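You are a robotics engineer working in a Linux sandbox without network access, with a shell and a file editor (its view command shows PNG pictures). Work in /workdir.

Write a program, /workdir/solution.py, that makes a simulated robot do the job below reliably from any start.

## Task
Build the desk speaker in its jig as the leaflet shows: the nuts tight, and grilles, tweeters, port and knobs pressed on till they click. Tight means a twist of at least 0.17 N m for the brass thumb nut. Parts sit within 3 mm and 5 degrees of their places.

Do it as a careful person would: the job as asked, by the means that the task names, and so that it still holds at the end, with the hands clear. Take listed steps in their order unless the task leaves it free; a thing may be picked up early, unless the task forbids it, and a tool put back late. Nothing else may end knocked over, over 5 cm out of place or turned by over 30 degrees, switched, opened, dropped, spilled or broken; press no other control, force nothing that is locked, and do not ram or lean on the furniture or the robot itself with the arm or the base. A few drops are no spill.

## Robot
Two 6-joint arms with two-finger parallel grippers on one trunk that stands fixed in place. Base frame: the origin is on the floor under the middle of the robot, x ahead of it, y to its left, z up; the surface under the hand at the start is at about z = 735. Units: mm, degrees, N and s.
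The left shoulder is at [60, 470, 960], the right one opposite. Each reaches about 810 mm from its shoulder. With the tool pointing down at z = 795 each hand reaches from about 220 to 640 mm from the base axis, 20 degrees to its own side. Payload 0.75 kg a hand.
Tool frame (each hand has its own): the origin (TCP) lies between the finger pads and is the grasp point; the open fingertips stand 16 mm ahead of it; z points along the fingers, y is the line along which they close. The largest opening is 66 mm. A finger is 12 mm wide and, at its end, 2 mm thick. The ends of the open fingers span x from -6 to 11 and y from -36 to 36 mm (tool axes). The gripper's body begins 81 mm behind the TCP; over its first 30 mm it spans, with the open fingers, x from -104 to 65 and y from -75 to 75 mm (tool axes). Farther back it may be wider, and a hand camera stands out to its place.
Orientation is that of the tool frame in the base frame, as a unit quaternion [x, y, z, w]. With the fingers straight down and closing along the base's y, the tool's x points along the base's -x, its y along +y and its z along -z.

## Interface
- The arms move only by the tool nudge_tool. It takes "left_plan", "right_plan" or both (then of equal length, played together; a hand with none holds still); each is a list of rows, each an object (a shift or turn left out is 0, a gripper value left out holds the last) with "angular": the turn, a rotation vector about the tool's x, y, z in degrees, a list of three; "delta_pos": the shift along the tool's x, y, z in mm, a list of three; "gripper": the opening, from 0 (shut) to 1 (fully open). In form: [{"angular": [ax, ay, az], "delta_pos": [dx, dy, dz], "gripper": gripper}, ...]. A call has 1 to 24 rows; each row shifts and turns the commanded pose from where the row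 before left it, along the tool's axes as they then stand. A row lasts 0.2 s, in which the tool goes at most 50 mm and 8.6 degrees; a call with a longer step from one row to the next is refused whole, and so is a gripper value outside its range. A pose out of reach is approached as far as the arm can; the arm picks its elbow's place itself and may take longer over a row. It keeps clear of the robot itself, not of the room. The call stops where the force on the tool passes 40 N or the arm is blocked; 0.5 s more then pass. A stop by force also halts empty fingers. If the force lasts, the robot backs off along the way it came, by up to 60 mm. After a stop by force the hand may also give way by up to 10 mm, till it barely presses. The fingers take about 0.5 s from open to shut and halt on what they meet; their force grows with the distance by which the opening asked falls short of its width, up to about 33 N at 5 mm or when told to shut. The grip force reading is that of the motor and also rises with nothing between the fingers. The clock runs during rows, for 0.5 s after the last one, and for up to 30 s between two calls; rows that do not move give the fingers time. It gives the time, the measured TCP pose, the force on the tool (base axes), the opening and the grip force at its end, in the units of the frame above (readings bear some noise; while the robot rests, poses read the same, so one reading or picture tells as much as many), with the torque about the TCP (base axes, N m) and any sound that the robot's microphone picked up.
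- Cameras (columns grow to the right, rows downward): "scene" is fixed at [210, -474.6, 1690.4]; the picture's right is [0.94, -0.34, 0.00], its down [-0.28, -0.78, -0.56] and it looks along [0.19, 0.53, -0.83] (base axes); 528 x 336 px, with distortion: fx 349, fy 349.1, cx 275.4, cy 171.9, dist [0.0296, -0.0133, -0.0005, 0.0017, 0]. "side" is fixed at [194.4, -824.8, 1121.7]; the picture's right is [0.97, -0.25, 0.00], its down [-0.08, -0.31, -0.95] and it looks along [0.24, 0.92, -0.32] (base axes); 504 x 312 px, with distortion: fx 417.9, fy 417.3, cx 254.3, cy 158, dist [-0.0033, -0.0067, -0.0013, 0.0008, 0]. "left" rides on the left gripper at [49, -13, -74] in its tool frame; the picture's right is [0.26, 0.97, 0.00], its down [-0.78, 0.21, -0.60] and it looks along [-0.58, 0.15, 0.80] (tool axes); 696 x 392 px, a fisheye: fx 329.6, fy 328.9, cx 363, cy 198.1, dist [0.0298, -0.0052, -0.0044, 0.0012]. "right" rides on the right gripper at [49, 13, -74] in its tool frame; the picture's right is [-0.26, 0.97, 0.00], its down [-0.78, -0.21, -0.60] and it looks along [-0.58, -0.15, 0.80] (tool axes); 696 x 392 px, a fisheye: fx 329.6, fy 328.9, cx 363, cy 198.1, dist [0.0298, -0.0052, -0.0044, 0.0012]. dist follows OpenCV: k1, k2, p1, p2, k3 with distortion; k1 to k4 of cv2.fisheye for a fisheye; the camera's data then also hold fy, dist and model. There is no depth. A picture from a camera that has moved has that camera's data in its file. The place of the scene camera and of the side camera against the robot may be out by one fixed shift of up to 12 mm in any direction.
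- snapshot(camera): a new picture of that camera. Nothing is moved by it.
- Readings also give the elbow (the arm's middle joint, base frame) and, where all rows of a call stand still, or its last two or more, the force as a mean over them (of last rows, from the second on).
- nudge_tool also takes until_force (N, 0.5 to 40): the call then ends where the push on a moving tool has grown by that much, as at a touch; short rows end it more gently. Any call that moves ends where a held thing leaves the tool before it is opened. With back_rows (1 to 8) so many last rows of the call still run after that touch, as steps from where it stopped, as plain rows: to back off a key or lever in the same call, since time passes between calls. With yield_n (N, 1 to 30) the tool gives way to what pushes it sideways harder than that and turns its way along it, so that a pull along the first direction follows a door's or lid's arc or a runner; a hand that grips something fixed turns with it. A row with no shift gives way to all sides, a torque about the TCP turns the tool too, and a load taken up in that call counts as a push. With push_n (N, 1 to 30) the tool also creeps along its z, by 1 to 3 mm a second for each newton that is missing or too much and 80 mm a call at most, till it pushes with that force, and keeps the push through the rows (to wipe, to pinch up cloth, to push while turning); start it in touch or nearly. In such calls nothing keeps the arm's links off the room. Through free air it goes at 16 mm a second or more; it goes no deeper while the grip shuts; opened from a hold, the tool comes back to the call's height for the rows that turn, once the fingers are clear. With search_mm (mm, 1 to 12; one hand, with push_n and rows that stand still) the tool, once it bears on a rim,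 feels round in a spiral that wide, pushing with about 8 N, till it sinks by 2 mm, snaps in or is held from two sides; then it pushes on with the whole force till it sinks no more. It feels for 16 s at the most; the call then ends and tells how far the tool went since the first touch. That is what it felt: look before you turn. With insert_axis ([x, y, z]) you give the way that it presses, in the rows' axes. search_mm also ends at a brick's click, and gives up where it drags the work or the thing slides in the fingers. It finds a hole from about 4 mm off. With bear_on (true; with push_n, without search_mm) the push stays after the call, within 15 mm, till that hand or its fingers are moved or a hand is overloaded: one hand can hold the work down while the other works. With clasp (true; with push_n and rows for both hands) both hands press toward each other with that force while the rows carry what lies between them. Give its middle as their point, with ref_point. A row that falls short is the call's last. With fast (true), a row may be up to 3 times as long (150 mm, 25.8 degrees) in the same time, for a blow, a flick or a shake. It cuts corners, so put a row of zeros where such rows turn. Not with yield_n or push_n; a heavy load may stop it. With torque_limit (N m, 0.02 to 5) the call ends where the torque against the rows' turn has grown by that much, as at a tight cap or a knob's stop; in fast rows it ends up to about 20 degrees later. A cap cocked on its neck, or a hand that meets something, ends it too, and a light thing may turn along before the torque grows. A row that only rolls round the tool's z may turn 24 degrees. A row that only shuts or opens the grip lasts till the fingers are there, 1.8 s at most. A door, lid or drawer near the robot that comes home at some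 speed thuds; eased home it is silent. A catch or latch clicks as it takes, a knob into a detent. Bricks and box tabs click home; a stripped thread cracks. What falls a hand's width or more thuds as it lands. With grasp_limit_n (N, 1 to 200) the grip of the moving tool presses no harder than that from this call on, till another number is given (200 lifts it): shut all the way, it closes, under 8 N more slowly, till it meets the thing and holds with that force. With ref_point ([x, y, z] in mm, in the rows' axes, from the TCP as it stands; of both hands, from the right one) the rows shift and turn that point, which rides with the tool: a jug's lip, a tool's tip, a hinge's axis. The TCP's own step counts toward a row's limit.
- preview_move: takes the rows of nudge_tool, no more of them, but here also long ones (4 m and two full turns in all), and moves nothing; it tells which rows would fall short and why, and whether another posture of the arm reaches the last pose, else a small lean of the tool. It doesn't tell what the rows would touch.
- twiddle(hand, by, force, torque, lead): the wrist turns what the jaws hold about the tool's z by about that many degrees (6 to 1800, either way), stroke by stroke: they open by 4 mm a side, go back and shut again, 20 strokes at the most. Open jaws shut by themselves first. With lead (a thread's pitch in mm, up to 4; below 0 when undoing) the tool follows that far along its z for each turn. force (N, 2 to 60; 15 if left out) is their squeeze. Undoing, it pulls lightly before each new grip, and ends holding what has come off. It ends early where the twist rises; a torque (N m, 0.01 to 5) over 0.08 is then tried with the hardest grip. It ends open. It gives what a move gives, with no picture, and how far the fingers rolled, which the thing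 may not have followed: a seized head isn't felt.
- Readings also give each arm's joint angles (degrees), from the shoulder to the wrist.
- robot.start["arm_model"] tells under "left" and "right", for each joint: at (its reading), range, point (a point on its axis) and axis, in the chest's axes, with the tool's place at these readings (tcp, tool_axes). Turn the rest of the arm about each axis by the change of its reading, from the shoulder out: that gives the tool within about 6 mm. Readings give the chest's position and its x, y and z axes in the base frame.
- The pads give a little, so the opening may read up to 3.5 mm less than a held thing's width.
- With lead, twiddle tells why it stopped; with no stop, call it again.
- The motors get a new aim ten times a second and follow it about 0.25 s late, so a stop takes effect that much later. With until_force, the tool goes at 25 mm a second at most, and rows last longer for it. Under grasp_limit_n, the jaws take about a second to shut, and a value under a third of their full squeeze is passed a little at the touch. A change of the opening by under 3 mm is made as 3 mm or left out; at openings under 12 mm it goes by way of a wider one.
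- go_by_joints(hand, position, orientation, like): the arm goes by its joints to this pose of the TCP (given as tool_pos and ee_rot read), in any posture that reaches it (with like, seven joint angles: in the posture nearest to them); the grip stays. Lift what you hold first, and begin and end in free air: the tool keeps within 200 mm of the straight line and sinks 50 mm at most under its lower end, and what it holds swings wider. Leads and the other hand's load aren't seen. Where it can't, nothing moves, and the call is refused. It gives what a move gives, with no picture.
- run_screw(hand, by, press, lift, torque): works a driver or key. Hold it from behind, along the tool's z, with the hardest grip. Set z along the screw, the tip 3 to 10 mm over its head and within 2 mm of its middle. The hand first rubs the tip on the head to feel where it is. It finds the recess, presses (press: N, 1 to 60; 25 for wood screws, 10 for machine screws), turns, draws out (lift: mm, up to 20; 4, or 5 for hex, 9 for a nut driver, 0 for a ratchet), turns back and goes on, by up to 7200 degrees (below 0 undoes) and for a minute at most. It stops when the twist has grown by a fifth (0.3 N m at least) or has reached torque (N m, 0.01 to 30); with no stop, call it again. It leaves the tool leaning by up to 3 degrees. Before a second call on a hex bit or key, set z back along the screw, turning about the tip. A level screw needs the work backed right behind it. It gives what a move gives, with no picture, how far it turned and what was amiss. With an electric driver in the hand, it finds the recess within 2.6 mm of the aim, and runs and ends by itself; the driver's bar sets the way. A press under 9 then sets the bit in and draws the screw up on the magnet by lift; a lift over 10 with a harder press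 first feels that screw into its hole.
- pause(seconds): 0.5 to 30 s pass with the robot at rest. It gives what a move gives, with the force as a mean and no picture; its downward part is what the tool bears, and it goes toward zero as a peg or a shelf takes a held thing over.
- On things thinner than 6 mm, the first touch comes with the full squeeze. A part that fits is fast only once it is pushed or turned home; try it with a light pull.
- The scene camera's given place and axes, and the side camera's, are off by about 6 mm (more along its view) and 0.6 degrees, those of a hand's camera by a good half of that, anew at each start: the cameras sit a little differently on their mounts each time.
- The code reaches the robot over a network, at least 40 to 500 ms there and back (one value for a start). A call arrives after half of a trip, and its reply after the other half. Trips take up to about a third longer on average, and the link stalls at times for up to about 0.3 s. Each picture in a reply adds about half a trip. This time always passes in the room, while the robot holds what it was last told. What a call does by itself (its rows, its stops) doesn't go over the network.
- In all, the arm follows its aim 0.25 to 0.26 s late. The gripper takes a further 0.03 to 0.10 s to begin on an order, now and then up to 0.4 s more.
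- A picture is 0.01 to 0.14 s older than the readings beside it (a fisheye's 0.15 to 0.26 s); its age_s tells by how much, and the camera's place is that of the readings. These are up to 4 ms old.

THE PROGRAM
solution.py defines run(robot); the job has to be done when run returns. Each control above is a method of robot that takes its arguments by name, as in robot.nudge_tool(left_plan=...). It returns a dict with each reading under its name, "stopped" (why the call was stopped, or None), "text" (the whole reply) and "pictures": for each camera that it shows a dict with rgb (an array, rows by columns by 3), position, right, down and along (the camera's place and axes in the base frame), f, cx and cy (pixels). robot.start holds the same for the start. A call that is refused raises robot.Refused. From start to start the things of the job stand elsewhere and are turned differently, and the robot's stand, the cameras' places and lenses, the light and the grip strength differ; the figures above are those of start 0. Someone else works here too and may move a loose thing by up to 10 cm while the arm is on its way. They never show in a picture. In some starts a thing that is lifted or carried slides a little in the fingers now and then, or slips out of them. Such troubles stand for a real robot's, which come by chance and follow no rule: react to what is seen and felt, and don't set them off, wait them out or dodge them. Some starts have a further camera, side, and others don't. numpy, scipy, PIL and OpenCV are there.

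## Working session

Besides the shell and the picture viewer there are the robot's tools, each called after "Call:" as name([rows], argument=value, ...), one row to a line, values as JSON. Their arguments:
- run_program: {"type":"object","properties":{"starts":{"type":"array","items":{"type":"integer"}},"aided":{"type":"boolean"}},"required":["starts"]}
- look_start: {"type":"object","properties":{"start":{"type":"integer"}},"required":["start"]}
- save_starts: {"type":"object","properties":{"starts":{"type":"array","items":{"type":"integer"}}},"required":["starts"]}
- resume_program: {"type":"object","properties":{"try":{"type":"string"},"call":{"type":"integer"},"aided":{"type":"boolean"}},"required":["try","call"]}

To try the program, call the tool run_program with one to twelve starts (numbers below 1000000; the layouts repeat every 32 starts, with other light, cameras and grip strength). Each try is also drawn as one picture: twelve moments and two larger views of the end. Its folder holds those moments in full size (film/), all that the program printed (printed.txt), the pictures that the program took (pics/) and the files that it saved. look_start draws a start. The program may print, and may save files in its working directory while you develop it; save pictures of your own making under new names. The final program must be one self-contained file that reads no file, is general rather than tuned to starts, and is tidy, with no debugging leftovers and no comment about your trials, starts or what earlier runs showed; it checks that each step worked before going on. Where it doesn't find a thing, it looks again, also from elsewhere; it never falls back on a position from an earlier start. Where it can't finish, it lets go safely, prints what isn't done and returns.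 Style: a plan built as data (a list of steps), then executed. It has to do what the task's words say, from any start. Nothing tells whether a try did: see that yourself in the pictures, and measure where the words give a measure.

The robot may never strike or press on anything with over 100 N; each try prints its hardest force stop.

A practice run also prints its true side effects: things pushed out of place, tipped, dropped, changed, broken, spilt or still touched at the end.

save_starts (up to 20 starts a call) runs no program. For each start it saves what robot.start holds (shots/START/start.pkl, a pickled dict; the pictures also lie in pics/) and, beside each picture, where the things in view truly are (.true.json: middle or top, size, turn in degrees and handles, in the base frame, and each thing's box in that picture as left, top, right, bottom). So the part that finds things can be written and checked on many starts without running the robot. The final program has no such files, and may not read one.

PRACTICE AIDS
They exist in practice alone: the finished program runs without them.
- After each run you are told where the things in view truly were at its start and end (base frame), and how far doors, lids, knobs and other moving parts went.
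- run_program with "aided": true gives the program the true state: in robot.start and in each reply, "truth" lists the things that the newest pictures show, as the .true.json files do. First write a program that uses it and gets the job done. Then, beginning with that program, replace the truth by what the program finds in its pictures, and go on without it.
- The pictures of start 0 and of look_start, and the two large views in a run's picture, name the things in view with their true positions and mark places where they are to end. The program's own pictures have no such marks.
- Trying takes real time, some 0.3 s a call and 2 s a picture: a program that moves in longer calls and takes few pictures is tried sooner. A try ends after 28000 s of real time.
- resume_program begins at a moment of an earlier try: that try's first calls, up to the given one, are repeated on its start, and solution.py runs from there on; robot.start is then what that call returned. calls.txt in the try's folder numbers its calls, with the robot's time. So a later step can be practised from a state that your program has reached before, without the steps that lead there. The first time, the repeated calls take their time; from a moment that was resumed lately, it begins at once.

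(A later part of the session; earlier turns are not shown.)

```bash
cd /workdir; cat src/k_hand* src/j_move*
```

```text
# ---------------------------------------------------------------------------------------------
# Taking a part, and feeling it into its seat
# ---------------------------------------------------------------------------------------------

CAUGHT = 2.4  # a part that stays this far above where it was sent has caught on something
SCRUB_FORCE, SCRUB_DRAG = 2.6, 2.0
WALL_FORCE = 0.35
LONGEST_DESCENT = 24.0  # of the open fingers, before it is checked that nothing is in their way
PRESSED_IN = 1.8  # by this much the readings take a hand to be too low after it has pressed
MOST_PIVOT = 10.0  # of a round part between the fingers
LANES = (0, 1.5, 0, -1.5, -3, -1, 1, 3, 1, -2)


class Handler(Scout):
    @property
    def held(self):
        """The pose of the held part."""
        return self.arms.tool(self.hold.side) @ inv(self.hold.G)

    @property
    def foot(self):
        """The middle of the held part's underside, in tool axes."""
        return inv(self.hold.G)[:3, 3]

    @property
    def missed(self):
        """Whether the fingers have shut on nothing."""
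        return self.arms.width(self.hold.side) < 0.6 * self.hold.grip.width

    @property
    def tipped(self):
        """Whether a round part has turned between the fingers, or shows so much deeper in them as it then does."""
        hold = self.hold
        return angle_between(hold.G, hold.planned) > MOST_PIVOT or (inv(hold.planned) - inv(hold.G))[2, 3] > 6

    def height_over(self, T):
        return (self.held - T)[2, 3]

    def felt(self, target):
        """The target, shifted level to under the held part."""
        return shifted(target, (self.held - target)[:3, 3] * (1, 1, 0))

    def carry(self, T, speed, rest=2):
        """Takes the held part to a pose. Tells whether nothing stopped it."""
        return self.arms.go(self.hold.side, T @ self.hold.G, speed, rest=rest)

    def settle(self, T):
        """Brings the held part over a pose more closely than one move does."""
        aim = T
        for _ in range(4):
            ran = self.carry(aim, CREEP)
            miss = (T - self.held)[:3, 3] * (1, 1, 0)
            trace("settle", twist_between(T, self.held, T[:3, 3]))
            if not ran or np.linalg.norm(miss) < 0.6:
                return
            aim = shifted(aim, 0.4 * miss)

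    def grasp(self, part, hold, goal, most_short=4.0):
        """Brings the open fingers down to a pose and shuts them on the part. Tells whether they hold it."""
        arms, kind, side, width = self.arms, part.kind, hold.side, hold.grip.width
        clear = (arms.tool(side) - goal)[2, 3]
        for height in np.linspace(clear, 0, int(clear / LONGEST_DESCENT) + 2)[1:]:
            arms.go(side, lifted(goal, height), 2 * CREEP, rest=2)
            miss = (inv(lifted(goal, height)) @ arms.tool(side))[:3, 3]
            trace("down", miss)
            if -miss[2] > (6 if height else most_short):
                arms.rise(side, clear - height + 7)
                return False
        if kind.round and np.linalg.norm(miss[::2]) > 2.5:
            arms.go(side, goal @ pose(-0.4 * miss * (1, 0, 1)), CREEP, rest=2)
            miss = (inv(goal) @ arms.tool(side))[:3, 3]
            trace("down again", miss)
        arms.squeeze(side, kind.squeeze)
        trace("shut", arms.width(side), arms.reply[side + "_grip_force"], (inv(goal) @ arms.tool(side))[:3, 3])
        if not 0.6 * width < arms.width(side) < width + 3:
            self.open_and_rise(side, max(width, arms.width(side)) + RELEASE_SLACK, clear + 7)
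            return False
        self.hold, hold.G = hold, hold.G @ pose(miss * (1, 0, 1))
        arms.load[side], arms.gripped[side] = (kind.weight, apply(inv(hold.G), kind.middle)), arms.width(side)
        return True

    def pick(self, part, leg):
        arms, hold, kind, side = self.arms, leg.hold, part.kind, leg.hold.side
        part.T, arms.anchored[side] = part.T @ leg.first_turn, False
        self.bench.awkward.append(part.T @ hold.G)
        found = self.sight(self.look_over(part, hold), part, 30, 6.0)
        if found:
            self.close_in(side, lifted(part.T @ hold.G, kind.height - hold.grip.point[2] + 8), hold.grip.width + PICK_SLACK)
            found = not (kind.round or kind.tilt) or self.sight(arms.look(side), part, 10, 2.0)
        if not (found and self.grasp(part, hold, part.T @ hold.G)):
            raise Lost("the fingers did not get hold of it" if found else "it is not where it was")
        self.bench.awkward.pop()
        hold.G, hold.planned = leg.last_turn @ hold.G, leg.last_turn @ hold.planned
        arms.rise(side, 25)

    def open_and_rise(self, side, opening, height):
        """Eases off whatever the hand bears, opens it and lifts it clear."""
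        arms = self.arms
        arms.unload(side)
        here = arms.tool(side)
        motion = Motion(arms, side).to(here).rest(1).grip(opening)
        arms.play(motion.through(sum(paced(arms.path(side, here, lifted(here, height)), GENTLE), [])))

    def let_go(self, part):
        hold, part.T, self.hold = self.hold, self.held, None
        top = max(part.T[2, 3] + part.kind.height, self.bench.relief(part).top_under(part.T[:3, 3]))
        self.open_and_rise(hold.side, hold.grip.width + RELEASE_SLACK,
                           top + 10 - apply(self.arms.tool(hold.side), TIP)[2])

    def feed(self, target, floor, free=()):
        """Lowers the held part by steps to a height over a pose, with long ones through the free heights.

        Tells whether it got there without catching."""
        while True:
            height = self.height_over(target)
            stride = min(14, height - free[0]) if free and free[0] + 4.5 < height < free[1] else 4.5
            height = max(floor, height - stride)
            ran = self.carry(lifted(target, height), max(CREEP, stride / 2))
            trace("feed", height, twist_between(target, self.held, target[:3, 3]))
            if not ran or self.height_over(target) > height + CAUGHT:
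                return False
            if height == floor:
                return True

    def rubbing(self, target, radius, lanes):
        """Rubs the held part about on what it has caught on. Gives lane by lane how far it has sunk.

        The arm is stiff only toward its shoulder, so the strokes go that way while their lane drifts aside."""
        side, caught = self.hold.side, self.height_over(target)
        if not self.arms.anchored[side]:
            return
        self.arms.play(Motion(self.arms, side).to(lifted(target, caught) @ self.hold.G, -SCRUB_FORCE * UP, self.foot).rest(2))
        trace("lean", twist_between(target, self.held, target[:3, 3]))
        yield caught - self.height_over(target)
        out = unit((target[:3, 3] - SHOULDER[side]) * (1, 1, 0))
        aside = np.cross(UP, out)
        lane, bias = (self.held - target)[:3, 3] @ aside, 0.0
        for count, goal in enumerate(lanes):
            motion = Motion(self.arms, side)
            turn = upright(0, 0, 0, np.degrees(1.2 / radius) * np.sin(2.4 * count) if radius else 0)
            for row in range(9):
                way = (-1) ** (count + row // 3)
                swing = way * (2 * (row % 3) - 1) / 3 * (1.6 + 0.12 * count)
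                T = shifted(target, swing * out + (bias + lane + (goal - lane) * (row + 1) / 9) * aside + caught * UP)
                motion.to(T @ turn @ self.hold.G, way * SCRUB_DRAG * out - SCRUB_FORCE * UP, self.foot)
            if not (self.arms.anchored[side] and self.arms.play(motion)):
                return
            offset = (self.held - target)[:3, 3]
            trace("scrub", goal, offset @ aside, offset @ out, offset[2], twist_between(target, self.held, target[:3, 3])[3:])
            yield caught - offset[2]
            lane, bias = goal, np.clip(bias + 0.6 * (goal - offset @ aside), -4, 4)

    def work_down(self, kind, target, floor, enough, free=(), entry=0):
        """Feeds the held part down, rubbing it about where it catches above the height that is enough.

        Gives the pose that it then is over, or None where it doesn't go on.
        A round part that is past its entry is rubbed only a little, as that tips it."""
        aimed = target
        for _ in range(6):
            if self.feed(target, floor, free) or self.height_over(target) <= enough:
                return target
            count = 0 if kind is DIVIDER else 4 if kind.round and self.height_over(target) < entry - 2.5 else len(LANES)
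            lanes = self.rubbing((aimed + target) / 2, 0 if kind.round else kind.radius, LANES[:count])
            if not any(sinking > 2 for sinking in lanes):
                return self.felt(target) if self.height_over(target) <= enough else None
            target = self.felt(target)
        return None

    def line_up(self, part, step):
        """Brings the held part to just over its first touch. Gives the pose that it is to be let go at, as seen."""
        seen = None
        for _ in range(4):
            view = self.arms.look(self.hold.side)
            shown = self.see_held(view, part)
            if part.kind.round and (shown < 0.2 or self.tipped):
                raise Trouble("it has tipped between the fingers")
            fit = self.see_host(view)
            if fit and (seen is None or fit.count > seen.count / 2):
                seen = fit
            if seen is None:
                raise Trouble("the cabinet does not show")
            ready = lifted(seen.T @ step.release @ step.slant.pose(), step.entry + 6)
            miss = twist_between(self.held, ready, ready[:3, 3])
            trace("line up", miss)
            if np.linalg.norm(miss[:2]) < 3 and -8 < miss[2] < 2.5 and np.linalg.norm(miss[3:]) < 2.0:
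                break
            self.carry(ready, GENTLE, rest=3)
        return seen.T @ step.release

    def dip(self, part, step, target):
        """Puts the part's lowest corner in, brings that up to the walls, and rights the part about it.

        Gives the seat's pose as felt, or None where the corner doesn't go in."""
        slant, depth = step.slant, step.entry - step.slant.depth
        if slant is SQUARE:
            return target
        if self.work_down(part.kind, target @ slant.pose(), depth, depth + CAUGHT) is None:
            return None
        off_wall = unit(target[:3, :3] @ slant.shift)
        aside = np.cross(UP, off_wall)
        target = shifted(target, apply(self.held - target @ slant.pose(), slant.corner) @ aside * aside)
        trace("corner in", twist_between(target @ slant.pose(), self.held, apply(target, slant.corner) + depth * UP))
        poses = [lifted(target @ slant.pose(*shares), depth) @ self.hold.G for shares in slant.righting]
        self.arms.play(Motion(self.arms, self.hold.side).through(poses, -WALL_FORCE * off_wall, self.foot).rest(2))
        trace("dipped", twist_between(target, self.held, target[:3, 3] + depth * UP))
        return self.felt(target)

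    def insert(self, part, step):
        """Works the held part down into its seat, with a new look for each try. Gives the seat's pose as seen."""
        for _ in range(3):
            aimed = self.line_up(part, step)
            target = self.dip(part, step, aimed)
            if target is not None:
                target = self.work_down(part.kind, target, -2.0, min(7.5, 0.58 * step.entry), (8, step.entry - 7),
                                        step.entry)
            if target is not None:
                return aimed
            self.back_out(aimed, step)
        raise Trouble("it does not go in")

    def back_out(self, target, step):
        self.arms.rise(self.hold.side, step.entry + 12 - self.height_over(target), 2 * CREEP, rest=3)
        self.arms.anchor(self.hold.side)

    def square(self, part):
        """Levels a divider in the grip, and feels how far it stands out, by pressing its edge on the cabinet's end wall."""
        hold, side = self.hold, self.hold.side
        hold.G = turned(hold.G, hold.planned[:3, :3] @ hold.G[:3, :3].T, apply(hold.G, PINCH))
        wall = self.bench.cabinet @ pose((0, MIRROR[side] * END_WALL, RIM))
        self.travel(side, lifted(wall, 18) @ hold.G, part)
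        self.feed(wall, -16.0, (6, 30))
        self.arms.press(side, (9,), PINCH, 8 * wall[:3, 0])
        trace("squared", twist_between(wall, self.held, wall[:3, 3]))
        if abs(self.height_over(wall)) < 18:
            hold.G = lifted(hold.G, self.height_over(wall) + PRESSED_IN)
        self.arms.rise(side, 20)

# ---------------------------------------------------------------------------------------------
# Getting about, and looking
# ---------------------------------------------------------------------------------------------

LOOK_BACK = 58.0
# How a part may sit otherwise in the grip, as it was taken and after a slide: twists in tool axes if crisp, else in its own.
CRISP_LEEWAYS = [1.2, 0.5, 1.2, 0.8, 1.0, 0.8], [4.0, 0.8, 5.0, 2.0, 9.0, 2.0]
ROUND_LEEWAYS = [1.2, 0.5, 1.2, 0.1, 0.1, 0.1], [4.0, 0.8, 5.0, 0.1, 0.1, 0.1]
VAGUE_LEEWAYS = [3.0, 0.5, 0.6, 0.4, 1.0, 0.4], [4.0, 0.6, 2.5, 0.4, 9.0, 0.4]
SHIFTS = [(0, 0, 0, 0, 0, 0), (0, 0, 4, 0, 0, 0), (4, 0, 0, 0, 0, 0), (-4, 0, 0, 0, 0, 0)]
PIVOTS = [(0, 0, 0, 0, 7, 0), (0, 0, 0, 0, -7, 0)]
SWING_LEEWAY = [0.6, 0.4, 0.6, 0.4, 8.0, 0.4]
ROUND_PIVOTS, PIVOT_LEEWAY = [(0, 0, 0, 0, angle, 0) for angle in range(-40, 41, 8) if angle], [2, 0.6, 2.5, 0.1, 9, 0.1]
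# How a part may sit otherwise in its seat, as twists in the base's axes.
SEAT_LEEWAYS = {DIVIDER: [1, 0.5, 6, 0.4, 3, 0.4], PAD: [3, 3, 0.7, 0.3, 0.3, 3]}


def covariance(T, leeway):
    """A leeway that is given in a pose's axes, as a covariance in the base's."""
    axes = np.kron(np.eye(2), T[:3, :3])
    return axes @ np.diag(np.square(leeway)) @ axes.T


def station(side, x, y, z, yaw=0.0, pitch=0.0):
    """A pose of the left hand, or its mirror image for the right one."""
    return pose((x, MIRROR[side] * y, z), pointing(MIRROR[side] * yaw, pitch))


def parking(side):
    return station(side, 330, 430, 1000)


def vantage(side, point, height, turn, farthest):
    """A pose from which a hand's camera looks down on a point, clear of the robot's body and of the stands."""
    bearing = np.degrees(np.arctan2(*(point[:2] - SHOULDER[side][:2])[::-1])) + turn
    x, y = point[:2] - 0.15 * height * rot_z(bearing)[:2, 0]
    return pose((np.clip(x, TRUNK_FRONT + 100, farthest), y, point[2] + height), pointing(bearing, -5))


def overlook(part, hold):
    """A pose behind the grasp from which the whole of the part shows between the open fingers, a divider's face too."""
    kind = part.kind
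    along = apply(inv(hold.G), kind.shape.rigid_edges[:, :3])[:, 0]
    back = np.clip(max(along.mean() + 10, along.max() - 22), 0, 55)
    aside = -40 * MIRROR[hold.side] * (kind is DIVIDER)
    return part.T @ hold.G @ pose((back, aside, hold.grip.point[2] - kind.height - LOOK_BACK))


class Scout:
    """Moves the hands over the bench and keeps track of where things are."""

    def __init__(self, robot):
        self.arms = Arms(robot)
        self.calibration = self.arms.calibration
        self.bench = Bench(self.calibration)
        self.hold = None

    def travel(self, side, goal, part=None, opening=None, rest=3):
        """Takes a hand, with the part that it may hold, over everything on the way to a pose."""
        arms, relief = self.arms, self.bench.relief(part)
        other = SIDES[1 - SIDES.index(side)]
        if distance(arms.tool(other), parking(other)) > 40 and distance(goal, parking(side)) > 1:
            self.travel(other, parking(other), rest=0)
        points = hand_points(side, round(max(opening or 0, arms.width(side))))
        droop = np.zeros(len(points))
        if part:
            load = apply(inv(self.hold.G), part.kind.shape.rigid_edges[:, :3])
            points, droop = np.vstack([points, load]), np.r_[droop, 4 + 0.12 * np.linalg.norm(load - PINCH, axis=1)]
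        start = arms.tool(side)
        samples = [arms.path(side, start, goal)(s) for s in np.linspace(0, 1, 30)]
        wanting = [relief.depths(apply(T, points) - droop[:, None] * UP)[-1] + 14 for T in samples]
        level = max([T[2, 3] + more for T, more in zip(samples, wanting) if more > 0], default=0)
        if level > start[2, 3] + 2:
            arms.rise(side, level - start[2, 3], 20)
        arms.anchor(side)
        start, above = arms.tool(side), lifted(goal, max(0, level - goal[2, 3]))
        path, last = arms.path(side, start, above), level < goal[2, 3] + 2
        allowed = [relief.overreach(apply(T, points)) for T in (start, above)]

        def clear_of_stands(s):
            excess = relief.overreach(apply(path(s), points)) - np.interp(s, (0, 1), allowed)
            return shifted(path(s), np.array([-max(excess, 0), 0, 0]))

        if not (arms.follow(side, clear_of_stands, TRAVEL, opening, rest * last)
                and (last or arms.go(side, goal, 20, rest=rest))):
            raise Trouble(f"the {side} arm was stopped on its way")

    def close_in(self, side, goal, opening):
        """Takes an empty hand a short way to a pose: straight where nothing is in between."""
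        arms, relief = self.arms, self.bench.relief()
        path, points = arms.path(side, arms.tool(side), goal), hand_points(side, opening)
        depths = [relief.depths(apply(path(s), points))[1] for s in np.linspace(0, 1, 12)]
        if max(depths) > max(0, depths[-1]):
            arms.go(side, lifted(goal, (arms.tool(side) - goal)[2, 3]), GENTLE, opening=opening)
        arms.go(side, goal, GENTLE, opening=opening, rest=3)

    def look_over(self, part, hold):
        """A picture from behind a grasp."""
        T = overlook(part, hold)
        depth = self.bench.relief().depths(apply(T, hand_points(hold.side, FULL_OPENING)))[2]
        self.travel(hold.side, lifted(T, max(0, depth + 4)), opening=FULL_OPENING)
        return self.arms.look(hold.side)

    def look_along(self, side):
        """A picture along the cabinet from one of its ends, in which the table behind it shows too."""
        x, y = self.bench.cabinet[:2, 3] * (1, MIRROR[side])
        self.travel(side, station(side, x + 30, y + 215, 985, -80), opening=FULL_OPENING)
        return self.arms.look(side)

    def survey(self):
        """Finds the cameras' mounts, the cabinet and the kit's parts."""
        arms, bench, pictures = self.arms, self.bench, {side: [] for side in SIDES}
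        for side in SIDES:
            arms.anchor(side)
        for left, right, wanted in ((290, 290, True), (480, 100, True), (290, 290, False), (100, 480, True)):
            arms.go_both({"left": station("left", 350, left, 1035, 0, -14),
                          "right": station("right", 350, right, 1035, 0, -14)}, rest=3)
            for side in SIDES * wanted:
                pictures[side].append(arms.snapshot(side))
        for side in SIDES:
            self.calibration.mount[side] = find_mount([arms.robot.start["pictures"][side], *pictures[side]], arms.given[side])
        views = [arms.look(side, picture) for side in SIDES for picture in pictures[side]]
        if not bench.find_cabinet(views):
            raise Trouble("the cabinet is not in sight")
        views += [self.look_along(side) for side in SIDES]
        bench.calibrate(views)
        bench.find_parts(views)
        trace("calibration", self.calibration.x)
        trace("lacking", [kind.name for kind in bench.lacking()])

    def glance(self, kind, point, height, turn, reach):
        """Looks down on a point. Gives the quality of the likeliest part of a kind within a reach of it, and that part."""
        side, relief = min(SIDES, key=lambda side: np.linalg.norm(point - SHOULDER[side])), self.bench.relief()
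        T = vantage(side, point, height, turn * MIRROR[side], relief.stands - 105)
        self.arms.rise(side, max(0, TABLE + 130 - self.arms.tool(side)[2, 3]), 20)
        self.travel(side, lifted(T, max(0, relief.top_under(T[:3, 3]) + 35 - T[2, 3])), opening=FULL_OPENING)
        view = self.arms.look(side)
        score, part = self.bench.find_stray(view, kind, point, reach)
        trace("look for", kind.name, point, score, part and (part.kind.tilt, part.T[:3, 3], yaw_of(part.T)))
        trace_fit("stray", view, [(part.kind.shape, part.T)] if part else [])
        return score, part

    def look_for(self, kind, near=None):
        """Looks for a part about a place, then all over the bench, and then again from other sides and less strictly."""
        grid = [self.bench.cabinet[:3, 3] + (x, y, 0) for x in (-170, -40, 90) for y in range(-440, 441, 220)]
        if near is not None:
            grid.sort(key=lambda point: np.linalg.norm(point - near))
            grid[:0] = [np.array([near[0] + x, near[1], TABLE]) for x in (0, 70, -70)]
        for count, point in enumerate(grid * 2):
            again = count // len(grid)
            turn, least = 35 * ((count + again) % 3 - 1), min(0.45, KIT.get(kind, KIT[FULL_RACK])[1]) * (1 - 0.2 * again)
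            first, part = self.glance(kind, point, 170, turn, 170)
            if first > 0.85 * least:
                second, part = self.glance(kind, part.T[:3, 3], 100 + part.kind.radius, turn / 2, 30 + part.kind.radius)
                if second > 0.85 * least and first + 2 * second > 3 * least:
                    self.bench.parts.append(part)
                    return part
        raise Trouble(f"no {kind.name} is to be seen")

    def sight(self, view, part, radius, leeway):
        """Finds a standing part near where it was. Tells whether the picture shows it there."""
        kind, others, T = part.kind, self.bench.things(part) + self.bench.fixtures, part.T
        leeway = [leeway, leeway, 2.5, 0.5, 0.5, 0.01 if kind.round else leeway]
        fit = view.search(kind.shape, T, leeway, apply(T, kind.middle), radius, others)
        score = quality(view, kind, fit, others) if fit.count else 0.0
        trace("sight", kind.name, fit.share, fit.count, score, twist_between(T, fit.T, T[:3, 3]))
        trace_fit("sight", view, [(kind.shape, fit.T)], others)
        if score < 0.38:
            return False
        ray = apply(fit.T, kind.level * UP) - view.eye
        higher = (fit.T - T)[2, 3]
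        part.T = shifted(fit.T, ray / ray[2] * (0.6 * kind.crisp * np.clip(higher, -4, 4) - higher))
        return True

    def see_held(self, view, part):
        """Finds how the part sits in the fingers. Gives the share of its edges that show."""
        hold, kind = self.hold, part.kind
        shape = pad_shape(self.arms.width(hold.side) + 0.75) if kind is PAD else kind.shape
        T, pads = view.tool @ inv(hold.G), apply(view.tool, PINCH)
        axes = np.kron(np.eye(2), view.tool[:3, :3])
        leeways = ROUND_LEEWAYS if kind.round else CRISP_LEEWAYS if kind.crisp else VAGUE_LEEWAYS
        tight, loose = (covariance(view.tool if kind.crisp else T, leeway) for leeway in leeways)

        def best_from(twists, leeway):
            return max((view.fit(shape, twisted(T, axes @ twist, pads), leeway, pads, (), (12, 8, 5, 3, 2), T)
                        for twist in twists), key=lambda fit: fit.share)

        kept = view.fit(shape, T, tight, pads, (), (8, 5, 3, 2))
        best = max(Fit(T, share=0.3), kept, key=lambda fit: fit.share)
        slid = best_from(SHIFTS + PIVOTS * (not kind.round), loose)
        trace("held", kind.name, best.share, best.count, axes.T @ twist_between(T, best.T, pads),
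              slid.share, axes.T @ twist_between(T, slid.T, pads))
        best = slid if slid.share > best.share + 0.12 else best
        if kind.round:
            pivoted = best_from(ROUND_PIVOTS, covariance(view.tool, PIVOT_LEEWAY))
            at_rim = np.radians(angle_between(T, pivoted.T)) * kind.size[0] / 2
            if pivoted.share > max(best.share, slid.share) + 0.06 and at_rim > 1.5:
                best = pivoted
                trace("pivoted", best.share, axes.T @ twist_between(T, best.T, pads))
        trace_fit("held", view, [(shape, best.T)])
        hold.G, part.T = inv(best.T) @ view.tool, best.T
        return best.share if best.count else kept.share

    def see_swing(self, view, part, cabinet):
        """Finds how far a part that is part way into the cabinet has swung about the fingers' pads."""
        shape, others = part.kind.shape, [(self.bench.host, cabinet)]
        T, pads = view.tool @ inv(self.hold.G), apply(view.tool, PINCH)
        leeway = covariance(view.tool, SWING_LEEWAY)
        best = max((view.fit(shape, turned(T, rot(angle * view.tool[:3, 1]), pads), leeway, pads, others, (8, 5, 3, 2), T)
                    for angle in range(-12, 13, 3)), key=lambda fit: fit.share)
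        trace("swing", best.share, best.count, twist_between(T, best.T, pads))
        trace_fit("swing", view, [(shape, best.T)], others)
        self.hold.G, part.T = inv(best.T) @ view.tool, best.T

    def see_host(self, view, *without):
        """Finds the cabinet in a picture. Gives the fit, or None."""
        shape, T, others = self.bench.host, self.bench.cabinet, self.bench.others(*without)
        fit = view.search(shape, T, [2.5, 2.5, 1.5, 0.7, 0.7, 1.0], apply(view.tool, TIP), 20, others)
        trace("host", fit.share, fit.count, twist_between(T, fit.T, apply(view.tool, TIP)))
        trace_fit("host", view, [(shape, fit.T)] + [
            pair for pair in others if np.linalg.norm(pair[1][:3, 3] - apply(view.tool, TIP)) < 90], others)
        return fit if fit.share > 0.35 and fit.count > 20 else None

    def see_seated(self, view, part, seat):
        """Finds a part about a pose in the cabinet's axes. Gives that pose and the part's as they show, or None."""
        kind, believed = part.kind, self.bench.cabinet
        host = kind is not BAFFLE and self.see_host(view, part)
        cabinet = host.T if host else believed
        others = [(shape, cabinet @ inv(believed) @ T) for shape, T in self.bench.things(part)]
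        T = cabinet @ seat
        middle = apply(T, kind.middle)
        leeway = np.array(SEAT_LEEWAYS.get(kind, [3, 3, 4, 3, 3, 0.01 if kind.round else 3]))
        fit = view.fit(kind.shape, T, leeway, middle, others, (8, 5, 3, 2))
        if kind is DIVIDER:
            wedged = [view.fit(kind.shape, twisted(T, np.array([0, 0, height, 0, tilt, 0]), middle), leeway,
                               middle + height * UP, others, (12, 8, 5, 3, 2))
                      for height in range(6, 55, 6) for tilt in (0, -5, 5)]
            best = max((fit, *wedged), key=lambda fit: fit.share * fit.count * ((fit.T - T)[2, 3] > -4))
            fit = best if best.share > fit.share + 0.08 or (fit.T - T)[2, 3] < -4 else fit
        elif fit.share < 0.6:
            wider = view.search(kind.shape, T, leeway * (2, 2, 1, 1, 1, 2), middle, 30, others)
            fit = wider if wider.share > fit.share + 0.1 else fit
        score = quality(view, kind, fit, others) if fit.count else 0.0
        trace("seated", kind.name, fit.share, fit.count, score, twist_between(T, fit.T, middle))
        trace_fit("seated", view, [(kind.shape, fit.T)], others)
        if score < 0.2:
            return None
        part.T = believed @ inv(cabinet) @ fit.T
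        return T, fit.T
```

```bash
cd /workdir; cat src/g_arms*; cat tmp/build.py; cat tmp/ed.py; ls tmp/*.py | wc -l
```

```text
# ---------------------------------------------------------------------------------------------
# Moving the soft arms
# ---------------------------------------------------------------------------------------------

JOINT_STIFFNESS = np.array([0.75, 4.6, 4.0, 0.18, 0.7, 0.18])  # N m a degree
TRAVEL, GENTLE, CREEP = 32.0, 12.0, 3.5  # millimetres a row
TURN_SPEED = 6.5  # degrees a row
MOST_ROLL, LEAST_BEND, MOST_SPIN = 125.0, 22.0, 165.0  # of the wrist's three joints
MOST_ROWS = 24
NO_FORCE = np.zeros(3)


class Trouble(Exception):
    """Something did not go as planned."""


class Lost(Trouble):
    """A part is not where it was thought to be."""


def joint_lag(side, q, heading):
    """How far each joint's command has to lead it while it moves in its heading."""
    weight = weight_torques(side, q)
    sag = np.array([0, -0.14, 0, 0, 0, 0]) - weight * (0, 0.126, 0.125, 0.3, 0.2, 0)
    return sag + heading * np.array([0.15, 0.18 + 0.083 * weight[1], 0.36, 0.15, 0.17, 0.14])


def lead_for(side, q, force, point):
    """How far each joint's command has to lead it for a point of the hand to press with that force."""
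    J = jacobian(side, q, apply(chain(side, q)[2], point))
    return np.degrees(J[:3].T @ force) / 1000 / JOINT_STIFFNESS


def yaw_and_tilt(T):
    R = T[:3, :3] @ FINGERS_DOWN
    return yaw_of(R), rotvec(rot_z(-yaw_of(R)) @ R)


def within_reach(side, T, longest):
    """The pose, drawn level toward the shoulder till the arm reaches it."""
    w = wrist_of(T) - SHOULDER[side]
    excess = np.hypot(w[0], w[1]) - np.sqrt(max(longest ** 2 - w[2] ** 2, 1))
    return shifted(T, -max(excess, 0) * unit(w * (1, 1, 0)))


def strain(side, path):
    """By how many degrees a path takes the wrist nearer to its limits than it is at the ends."""
    roll, bend, spin = np.array([joints_of(side, path(s))[3:] for s in np.linspace(0, 1, 17)]).T
    excess = np.array([np.abs(roll) - MOST_ROLL, LEAST_BEND - bend, np.abs(np.unwrap(spin, period=360)) - MOST_SPIN])
    return np.maximum(excess.max(1) - np.maximum(excess[:, [0, -1]].max(1), 0), 0).sum() + 360 * (excess[2, -1] > 20)


def straight(side, A, B, longest):
    """The path from A to B. The hand turns the way round that its wrist allows, if need be pointing down meanwhile."""
    (yaw_a, tilt_a), (yaw_b, tilt_b) = yaw_and_tilt(A), yaw_and_tilt(B)

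    def path(turn, righting):
        def at(s):
            tilt = (tilt_a + s * (tilt_b - tilt_a)) * (1 - righting * np.sin(np.pi * s))
            R = rot_z(yaw_a + s * turn) @ rot(tilt) @ FINGERS_DOWN
            return within_reach(side, pose(A[:3, 3] + s * (B[:3, 3] - A[:3, 3]), R), longest)
        return at

    short = wrap(yaw_b - yaw_a)
    paths = [path(turn, righting) for turn in (short, short - np.copysign(360, short)) for righting in (0, 0.5, 1)]
    return paths[0] if strain(side, paths[0]) < 1 else min(paths, key=lambda at: round(strain(side, at)))


def paced(path, speed, turn_speed=TURN_SPEED):
    """Poses along a path, one for each row, in runs that start and end softly."""
    marks = np.linspace(0, 1, 21)
    poses = [path(s) for s in marks]
    steps = [twist_between(A, B, A[:3, 3]) for A, B in zip(poses, poses[1:])]
    effort = np.cumsum([0] + [max(np.linalg.norm(step[:3]) / speed, np.linalg.norm(step[3:]) / turn_speed, 1e-6)
                              for step in steps])
    runs = int(np.ceil(effort[-1] / 18))
    count = int(np.ceil(effort[-1] / runs + 1.6))
    ramp = np.minimum(np.arange(count), np.arange(count)[::-1]) + 1
    share = np.cumsum(np.minimum(ramp / 3, 1))
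    return [[path(s) for s in np.interp((run + share / share[-1]) / runs * effort[-1], effort, marks)]
            for run in range(runs)]


class Motion:
    """The rows of one hand's move. Each joint's command leads it by its friction, its sag and the force to be borne."""

    def __init__(self, arms, side, fast=False):
        self.arms, self.side, self.fast, self.rows = arms, side, fast, []
        self.aim, self.reached, self.heading = arms.aim[side], arms.joints(side), np.zeros(6)

    def to(self, T, force=NO_FORCE, point=TIP):
        """Takes the tool to a true pose, where a point of the hand presses with a force."""
        side, (weight, middle) = self.side, self.arms.load[self.side]
        q = self.arms.calibration.joints(side, T)
        push = lead_for(side, q, force, point)
        moving = np.abs(q - self.reached) > 0.025
        self.heading = np.where(moving, np.sign(q - self.reached), np.where(np.abs(push) > 0.4, np.sign(push), self.heading))
        self.reached = np.where(moving, q, self.reached)
        goal = chain(side, q + joint_lag(side, q, self.heading) + lead_for(side, q, weight * UP, middle) + push)[2]
        step = twist_between(self.aim, goal, self.aim[:3, 3])
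        count = int(max(np.linalg.norm(step[:3]) / 49, np.linalg.norm(step[3:]) / 8.5) / (3 if self.fast else 1)) + 1
        for left in range(count, 0, -1):
            step = inv(self.aim) @ goal
            shift, turn = np.round(step[:3, 3] / left, 1), np.round(rotvec(step[:3, :3]) / left, 2)
            self.rows.append({"delta_pos": shift.tolist(), "angular": turn.tolist()})
            self.aim = self.aim @ pose(shift, rot(turn))
        return self

    def through(self, poses, force=NO_FORCE, point=TIP):
        for T in poses:
            self.to(T, force, point)
        return self

    def grip(self, opening, wait=True):
        """Sets the opening, in a row of its own or along with the first one."""
        if wait:
            self.rows.append({})
        self.rows[-1 if wait else 0]["gripper"] = float(np.clip(opening / FULL_OPENING, 0, 1))
        return self

    def rest(self, count):
        self.rows += [{} for _ in range(count)]
        return self


class Arms:
    """Keeps the arms' readings and commands, and takes the hands to true poses."""

    def __init__(self, robot):
        self.robot, self.reply = robot, robot.start
        self.calibration = Calibration()
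        self.given = {side: inv(self.reading(side)) @ picture_pose(robot.start["pictures"][side]) for side in SIDES}
        self.aim = {side: self.reading(side) for side in SIDES}
        self.anchored = dict.fromkeys(SIDES, False)
        self.load = dict.fromkeys(SIDES, (0.0, TIP))
        self.gripped = dict.fromkeys(SIDES)
        self.snaps = 0

    def reading(self, side):
        return pose(self.reply[side + "_tool_pos"], Rotation.from_quat(self.reply[side + "_ee_rot"]).as_matrix())

    def joints(self, side):
        return blended_joints(side, self.reply[side + "_joint angles"], self.reading(side))

    def tool(self, side):
        return self.calibration.tool(side, self.joints(side))

    def width(self, side):
        return float(self.reply[side + "_width"])

    def twist(self, side):
        """The clockwise torque about the upright that the last joint is bearing."""
        along = self.reading(side)[:3, 2]
        return float(np.dot(self.reply[side + "_torque"], along) / along[2])

    def call(self, control, **arguments):
        try:
            self.reply = getattr(self.robot, control)(**arguments)
        except self.robot.Refused as refusal:
            raise Trouble(f"{control} was refused: {refusal}") from refusal
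        self.snaps += "snap" in self.reply["text"] or "click" in self.reply["text"]

    def anchor(self, side, anew=False):
        """Puts the command at a known pose after a stop has moved it. The hand has to be in free air."""
        if self.anchored[side] and self.joints(side)[4] > 0 and not anew:
            return
        q = joints_of(side, self.reading(side))
        T = chain(side, q + joint_lag(side, q, np.zeros(6)))[2]
        position, orientation = T[:3, 3].round(1), Rotation.from_matrix(T[:3, :3]).as_quat().round(3)
        with suppress(Trouble):
            self.call("go_by_joints", hand=side, position=position.tolist(), orientation=orientation.tolist(),
                      like=np.insert(q * JOINT_SIGNS[side], 2, 0).round(1).tolist())
            self.aim[side], self.anchored[side] = pose(position, Rotation.from_quat(orientation).as_matrix()), True

    def play(self, *motions, **options):
        """Runs the hands' motions together. Tells whether all rows ran."""
        length = max(len(motion.rows) for motion in motions)
        if any(motion.fast for motion in motions):
            options["fast"] = True
        for motion in motions:
            self.aim[motion.side] = motion.rest(length - len(motion.rows)).aim
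        for first in range(0, length, MOST_ROWS):
            self.call("nudge_tool", **options, **{
                motion.side + "_plan": motion.rows[first:first + MOST_ROWS] for motion in motions})
            stopped = self.reply["stopped"] or "out of reach" in self.reply["text"]
            for side in (motion.side for motion in motions):
                if stopped:
                    self.aim[side], self.anchored[side] = self.reading(side), False
                if self.gripped[side] and (self.width(side) < 0.6 * self.gripped[side]
                                           or "left the tool" in self.reply["text"]):
                    self.unload(side)
                    raise Lost("it slipped out of the fingers")
            if stopped:
                return False
        return True

    def squeeze(self, side, force):
        self.play(Motion(self, side).grip(0), grasp_limit_n=force)

    def unload(self, side):
        self.load[side], self.gripped[side] = (0.0, TIP), None

    def path(self, side, A, B):
        return straight(side, A, B, self.calibration.longest(side))

    def follow(self, side, path, speed, opening=None, rest=0, force=NO_FORCE, point=TIP):
        runs = paced(path, speed)
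        for run in runs:
            motion = Motion(self, side).through(run, force, point).rest(rest if run is runs[-1] else 0)
            if not self.play(motion if opening is None else motion.grip(opening, wait=False)):
                return False
        return True

    def go(self, side, T, speed=TRAVEL, **options):
        """Moves a hand straight to a true pose. Tells whether nothing stopped it."""
        return self.follow(side, self.path(side, self.tool(side), T), speed, **options)

    def go_both(self, goals, rest=0):
        self.play(*[Motion(self, side).through(sum(paced(self.path(side, self.tool(side), goal), TRAVEL), [])).rest(rest)
                    for side, goal in goals.items()])

    def rise(self, side, height, speed=GENTLE, **options):
        return self.go(side, lifted(self.tool(side), height), speed, **options)

    def press(self, side, forces, point, slide=np.zeros(3)):
        """Bears down at a point of the hand, harder by stages till something snaps. Tells whether it did.

        slide: how far the hand is moved along during a stage."""
        snaps, last = self.snaps, 2.0
        for force in forces:
            here, motion = self.tool(side), Motion(self, side)
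            for share in np.linspace(0, 1, int((force - last) / 2.5 + np.linalg.norm(slide) / 2) + 2)[1:]:
                motion.to(shifted(here, share * slide), -(last + share * (force - last)) * UP, point)
            ran, last = self.play(motion.rest(2)), force
            trace("press", force, twist_between(here, self.tool(side), apply(here, point)), self.reply[side + "_force"])
            if self.snaps > snaps or not ran:
                break
        if ran:
            here, motion = self.tool(side), Motion(self, side)
            for force in np.linspace(last, 0, int(last / 5) + 2)[1:]:
                motion.to(here, -force * UP, point)
            self.play(motion.rest(1))
        return self.snaps > snaps

    def snapshot(self, side):
        """A picture of a hand's camera, with the joint readings. The hand has to be at rest."""
        try:
            return dict(self.robot.snapshot(camera=side)["pictures"][side], joints=self.joints(side))
        except self.robot.Refused as refusal:
            raise Trouble(f"no picture: {refusal}") from refusal

    def look(self, side, picture=None):
        return HandView(self.calibration, side, picture or self.snapshot(side), self.width(side))


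class HandView(View):
    """A picture with the joint readings that it was taken at, and with the fingers masked."""

    def __init__(self, calibration, side, picture, width):
        self.side, self.q = side, picture["joints"]
        super().__init__(picture, calibration.camera(side, self.q))
        self.tool = calibration.tool(side, self.q)
        for corners in finger_pieces(width):
            self.hide(apply(self.tool, corners))
        self.gains = white_balance(self)

    def recalibrate(self, calibration):
        self.T, self.tool = calibration.camera(self.side, self.q), calibration.tool(self.side, self.q)
"""build.py [final] [start:steps ...]"""
import sys,glob,pickle,re,ast
src=''.join(open(f).read() for f in sorted(glob.glob('/workdir/src/[a-z]_*.py')))
if sys.argv[1:2]==['final']:
    lines=src.split('\n'); drop=set()
    for n in ast.walk(ast.parse(src)):
        if isinstance(n,ast.Expr) and isinstance(n.value,ast.Call) and getattr(n.value.func,'id','').startswith('trace'): drop|=set(range(n.lineno-1,n.end_lineno))
    src='\n'.join(l for i,l in enumerate(lines) if i not in drop)
else:
    steps={}
    for a in sys.argv[1:]:
        s,l,*v=a.split(':'); st=pickle.load(open(f'/workdir/shots/{s}/start.pkl','rb')) if s!='x' else {'left_tool_pos':(0,0,0)}
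        steps[tuple(round(v) for v in st['left_tool_pos'])]=([int(i) for i in l.split(',') if i] if l!='all' else list(range(20)),v)
    src+=open('/workdir/tmp/devtail.py').read()+f'\n\n_STEPS = {steps}\n'
compile(src,'solution.py','exec'); open('/workdir/solution.py','w').write(src)
def sub(f,a,b):
    f='/workdir/src/'+f+'.py'; s=open(f).read(); assert s.count(a)==1,(f,a,s.count(a)); open(f,'w').write(s.replace(a,b))
def block(f,a,b,new):
    f='/workdir/src/'+f+'.py'; s=open(f).read(); assert s.count(a)==1,(f,a,s.count(a)); i=s.index(a); j=s.index(b,i+1) if b else len(s); open(f,'w').write(s[:i]+new+s[j:])
174
```

```bash
cd /workdir/tmp; ls -t *.py | head -12; for f in $(ls -t *.py | head -3); do echo "== $f"; cat $f; done; cat devtail.py
```

```text
n11.py
b1.py
e1.py
n10.py
n9.py
n8.py
n7.py
n6.py
n5.py
devtail.py
e23.py
e22.py
== n11.py
"""every capture: true miss of the nut before the sink, and the pads' jump"""
import pickle,numpy as np,sys,re,glob,os
from scipy.spatial.transform import Rotation
np.set_printoptions(suppress=True,precision=1,linewidth=220)
def nums(s): return np.array([float(x) for x in re.findall(r'-?\d+\.?\d*',s)])
for d in sorted(glob.glob(f'/workdir/runs/{sys.argv[1]}_start*/')):
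    L=[e for e in pickle.load(open(d+'log.pkl','rb')) if 'name' in e]; tr={}
    for l in open(d+'trace.txt'):
        w=l.split()
        if w and w[0].isdigit(): tr.setdefault(int(w[0]),[]).append(w[2:])
    def get(n,name): return [np.array(t['centre']+[t['yaw'],t['tilt']]) for t in L[n-1].get('reply',{}).get('truth',[]) if name in t['name']]
    leg=None
    for n in sorted(tr):
        for t in tr[n]:
            if t[0]=='LEG': leg=t
            if t[0]=='host': host=nums(' '.join(t))
            if t[0]=='settle': st=nums(' '.join(t))
            if t[0]=='pulled':
                k=n-1
                while not any(q[0]=='feed' for q in tr.get(k,[])): k-=1
                fd=nums(' '.join([q for q in tr[k] if q[0]=='feed'][0])); side=leg[4]; seat=nums(' '.join(leg[7:]))[4:6]
                near=lambda j:([p for p in get(j,'nut') if np.linalg.norm(p[:2]-seat)<14]+[np.full(5,np.nan)])[0]
                R=Rotation.from_quat(L[k-1]['reply'][side+'_ee_rot']).as_matrix(); y=R[:2,1]/np.linalg.norm(R[:2,1]); x=np.array([-y[1],y[0]]); x*=np.sign(x@R[:2,0])
                def rel(j):
                    D=get(j,'divider'); P=sorted(get(j,'pad'),key=lambda p:p[1])
                    return (np.array(P)[:,:2]-np.mean(D,0)[:2]).ravel() if len(D)==2 and len(P)==2 else np.full(4,np.nan)
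                a,b=near(k-1),near(k); dn=(a-b)[:2]; B=[get(j,'baffle') for j in (k-1,k,n)]
                print(d[-3:-1],k,side[0],leg[5],'cnt %3d'%host[1],'nut moved x%.1f y%.1f'%(dn@x,dn@y),'z',a[2],b[2],'settle',st[:3],'feed',fd[:3],'w',fd[-1],'baffle',(B[1][0]-B[0][0])[:3] if all(B) else '','pads',rel(k)-rel(k-1),rel(n)-rel(k),'pull',nums(' '.join(t))[[2,4]])
== b1.py
import re,glob,numpy as np,os
def nums(s): return [float(x) for x in re.findall(r'-?\d+\.?\d*',s)]
rows=[]
for f in sorted(glob.glob('/workdir/runs/01[5-9]_start*/trace.txt')+glob.glob('/workdir/runs/02[0-9]_start*/trace.txt')):
    cur=None
    for l in open(f):
        w=l.split()
        if len(w)<3: continue
        if w[2]=='LEG':
            cur=None
            if w[3]=='baffle' and w[5]=='lay_in': cur=dict(r=f.split('/')[3],p=int(w[7]),side=w[6][0],held=[],lost=''); rows.append(cur)
        elif cur is not None:
            if w[2]=='shut': cur['shut']=nums(' '.join(w[3:]))
            if w[2]=='held': 
                n=nums(' '.join(w[4:])); cur['held'].append(n[9:] if n[8]>n[0]+.12 else n[2:8])
            if w[2]=='LOST': cur['lost']='LOST'
for c in sorted(rows,key=lambda c:c['p']):
    if 'shut' not in c: continue
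    h=np.array(c['held']) if c['held'] else np.zeros((1,6))
    print(c['r'][1:3]+c['r'][9:],c['side'],c['p'],'w%.1f'%c['shut'][0],'miss x%.1f z%.1f'%(c['shut'][2],c['shut'][4]),'held x%.1f z%.1f'%(h[0,0],h[0,2]),'piv',h[:,4].round(0),c['lost'])
== e1.py
exec(open('ed.py').read())
block('l_work','    def poise(self, T):','    def stays_on(self):','''    def set_on_stud(self, step, target):
        """Sinks the nut straight on its stud in a feather grip, so that the cabinet is not jolted."""
        arms, side = self.arms, self.hold.side
        arms.unload(side)
        self.settle(lifted(target, step.entry + 4))
        arms.squeeze(side, FEATHER_SQUEEZE)
        if arms.anchored[side]:
            poses = [lifted(target, height) @ self.hold.G for height in np.linspace(self.height_over(target), 4.5, 5)[1:]]
            arms.play(Motion(arms, side).through(poses).rest(2))
        trace("feed", twist_between(target, self.held, target[:3, 3]), arms.width(side))

''')
sub('l_work','''        """Draws the fingers up in a feather grip. Tells whether the nut stays behind."""
        arms, side = self.arms, self.hold.side
        arms.unload(side)
        arms.squeeze(side, FEATHER_SQUEEZE)
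''','''        """Draws the fingers up in their feather grip. Tells whether the nut stays behind."""
        arms, side = self.arms, self.hold.side
''')
sub('l_work','''POISE_SLACKS, STUD_AIMS = (0.5, 0.6, 0.7, 0.9, 1.2), ((0, 0), (-1.5, 0), (1.5, 0), (0, 1.5), (0, -1.5))''','''STUD_AIMS = ((0, 0), (-1.2, 0), (1.2, 0), (0, 0), (0, 1.2), (0, -1.2))''')
sub('l_work','(count + 3 * len(self.bench.awkward))','(count + len(self.bench.awkward))')
sub('l_work','self.set_on_stud(part, step, shifted','self.set_on_stud(step, shifted')
sub('l_work','distance(part.T, self.bench.cabinet @ step.seat) < 4:','distance(part.T, self.bench.cabinet @ step.seat) < 9:')
block('g_arms','    def onward(self, poses):','    def through(','')
sub('g_arms','''        return self.command(q + joint_lag(side, q, self.heading) + lead_for(side, q, weight * UP, middle) + push)

    def command(self, q):
        goal = chain(self.side, q)[2]
''','''        goal = chain(side, q + joint_lag(side, q, self.heading) + lead_for(side, q, weight * UP, middle) + push)[2]
''')
sub('j_move','[3, 3, 2.5, 0.7, 0.7, 1.0]','[2.5, 2.5, 1.5, 0.7, 0.7, 1.0]')
sub('g_arms','''        self.given = {side: inv(self.reading(side)) @ picture_pose(robot.start["pictures"][side]) for side in SIDES}
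''','''        self.given = {side: inv(self.reading(side)) @ picture_pose(robot.start["pictures"][side]) for side in SIDES}
''')


# ---- development only ----
import pickle as _pickle, traceback as _traceback, time as _time
np.set_printoptions(suppress=True, precision=2, linewidth=250)
_LOG, _STATE = [], {"calls": 0, "time": 0.0, "file": None}


def _short(x):
    if isinstance(x, (float, np.floating)): return "%.2f" % x
    if isinstance(x, np.ndarray): return "[" + " ".join("%.1f" % v if abs(v) >= 10 else "%.2f" % v for v in x.ravel()) + "]"
    if isinstance(x, tuple): return "(" + " ".join(map(_short, x)) + ")"
    return str(x)


def trace(*a):
    if _STATE["file"] is None: _STATE["file"] = open("trace.txt", "w")
    print("%d %.0fs" % (_STATE["calls"], _STATE["time"]), *map(_short, a), file=_STATE["file"], flush=True)


def trace_fit(tag, view, things, others=()):
    im = (255 * (np.clip(view.image, 0, 255) / 255.) ** .8 * np.where(view.free, 1, .8)[..., None]).astype(np.uint8)[..., ::-1]
    z = cv2.warpAffine(im, np.array([[2, 0, 0], [0, 2, 0]], float), (1392, 784), flags=cv2.INTER_CUBIC)
    for sh, T in things:
        rows, st = sh.seen(view, T, [o for o in others if o[1] is not T], most=5000)
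        if not len(rows): continue
        px, n = view.normals(apply(T, rows[:, :3]), rows[:, 3:6] @ T[:3, :3].T); off, m = view.edge_offsets(px, n, st, 2)
        for p, o, k in zip(px, off, m):
            cv2.circle(z, tuple(np.rint(p * 32).astype(int)), 18, (0, 255, 0) if abs(o) < 1 and k > .02 else (255, 0, 255), -1, cv2.LINE_AA, 4)
    cv2.imwrite("o%04d_%s.jpg" % (_STATE["calls"], tag), z, [cv2.IMWRITE_JPEG_QUALITY, 85])
    _LOG.append(dict(fit=tag, call=_STATE["calls"], side=view.side, q=view.q, cam=view.T, tool=view.tool, poses=[T for _, T in things]))


class _Proxy:
    def __init__(self, robot):
        self._robot, self.start, self.Refused = robot, robot.start, robot.Refused
        _LOG.append(dict(start=self._slim(robot.start)))

    @staticmethod
    def _slim(r):
        r = dict(r)
        if r.get("pictures"): r["pictures"] = {c: {k: v for k, v in p.items() if k != "rgb"} for c, p in r["pictures"].items()}
        return r

    def __getattr__(self, name):
        def call(**kw):
            _STATE["calls"] += 1
            if _STATE["time"] > _STATE.get("limit", 2750): raise RuntimeError("time limit")
            try: r = getattr(self._robot, name)(**kw)
            except self.Refused as e:
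                trace("REFUSED", name, str(e)[:200]); _LOG.append(dict(name=name, kw=kw, refused=str(e))); raise
            _STATE["time"] = r.get("time", _STATE["time"])
            _LOG.append(dict(name=name, kw=kw, reply=self._slim(r)))
            odd = [l for l in r["text"].split("\n") if l and not (l.startswith(("left_", "right_", "chest", "time", "stops so far")) or "joints allow" in l)]
            if name != "snapshot" and (odd or r.get("stopped")): trace("SAID", name, r.get("stopped"), " | ".join(odd)[:420])
            return r
        return call


_FULL = list(PLAN)


def _variant_short():
    _STATE["limit"] = 900


def _variant_stud():
    def run_down(self, part, step, seat, height):
        self.hold.G = self.hold.planned
        self.regrip(lifted(seat, height), 0)
        height += self.nut_rise(part, lifted(step.seat, height), False)
        self.stroke(lifted(seat, height), 0, NUT.squeeze)
        self.let_go(part)
    Builder.run_down, _STATE["limit"] = run_down, 1000


def _variant_drop():
    _STATE["limit"], _STATE["drop"] = 1000, True


def _drop_test(builder):
    arms, bench = builder.arms, builder.bench
    rng = np.random.default_rng(int(sum(arms.robot.start["left_tool_pos"])))
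    kinds = [NUT, DRIVER, GRILLE, PORT, TWEETER, KNOB]
    for kind in [kinds[i] for i in rng.permutation(6)]:
        try:
            options = []
            for part in bench.loose(kind):
                planner = Planner(bench, part)
                taking, places = planner.taking(planner.holds, part.T), [T for T in planner.free_places() if T[0, 3] > TRUNK_FRONT + 85][:5]
                for hold in shortlist(taking):
                    for T, yaw, pitch in product(places, range(-90, 91, 30), (70, 55, 40)):
                        U = pose(T[:3, 3] + 75 * UP, pointing(yaw, pitch))
                        options.append((taking[hold][0] + posture_cost(hold.side, U, *planner.limits[hold.side]) + 0.1 * abs(pitch - hold.pitch - 65)
                                        + planner.relief.penalty(apply(U, hand_points(hold.side, 66))), part, hold, taking[hold][1], U, pitch))
            cost, part, hold, turn, U, pitch = min(options, key=lambda o: o[0])
            trace("DROP", kind.name, cost, hold.side, hold.pitch, pitch, U[:3, 3])
            builder.pick(part, Leg(0, hold, None, turn, pose()))
            builder.travel(hold.side, U, part)
            arms.unload(hold.side)
            arms.play(Motion(arms, hold.side).grip(66).rest(8))
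            part = builder.recover(part, kind)
            for _ in range(4):
                if part.kind is kind: break
                try: builder.attempt(*builder.choose(Step(kind, (0, 0, 0)), [part]))
                except Trouble as trouble: trace("TROUBLE", kind.name, trouble)
                part = builder.recover(part, kind)
            trace("RESULT", part.kind.name, part.T[:3, 3])
        except (Trouble, ValueError) as trouble:
            trace("FAILED", kind.name, trouble)
            with suppress(Trouble): builder.put_down()


def _run(robot):
    builder = Builder(robot)
    builder.survey()
    if _STATE.get("drop"): return _drop_test(builder)
    try: builder.prepare(_FULL)
    except Trouble as trouble:
        print(trouble); trace("FAILED prepare", trouble)
        with suppress(Trouble): builder.put_down()
    for step in PLAN:
        try:
            builder.fit(step)
        except Trouble as trouble:
            print(trouble); trace("FAILED", step.kind.name, trouble)
            with suppress(Trouble): builder.put_down()
    builder.withdraw()


def run(robot):
    global PLAN
    key = tuple(round(v) for v in robot.start["left_tool_pos"])
    near = [k for k in _STEPS if np.abs(np.subtract(k, key)).max() < 3] or [k for k in _STEPS if k == (0, 0, 0)]
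    if near:
        PLAN = [PLAN[i] for i in _STEPS[near[0]][0]]
        for name in _STEPS[near[0]][1]: globals()['_variant_' + name]()
    began = _time.time()
    try: _run(_Proxy(robot))
    except Exception: print(_traceback.format_exc()[-900:])
    finally:
        print("robot %.0f s, real %.0f s, %d calls" % (_STATE["time"], _time.time() - began, _STATE["calls"]))
        _pickle.dump(_LOG, open("log.pkl", "wb"))
```

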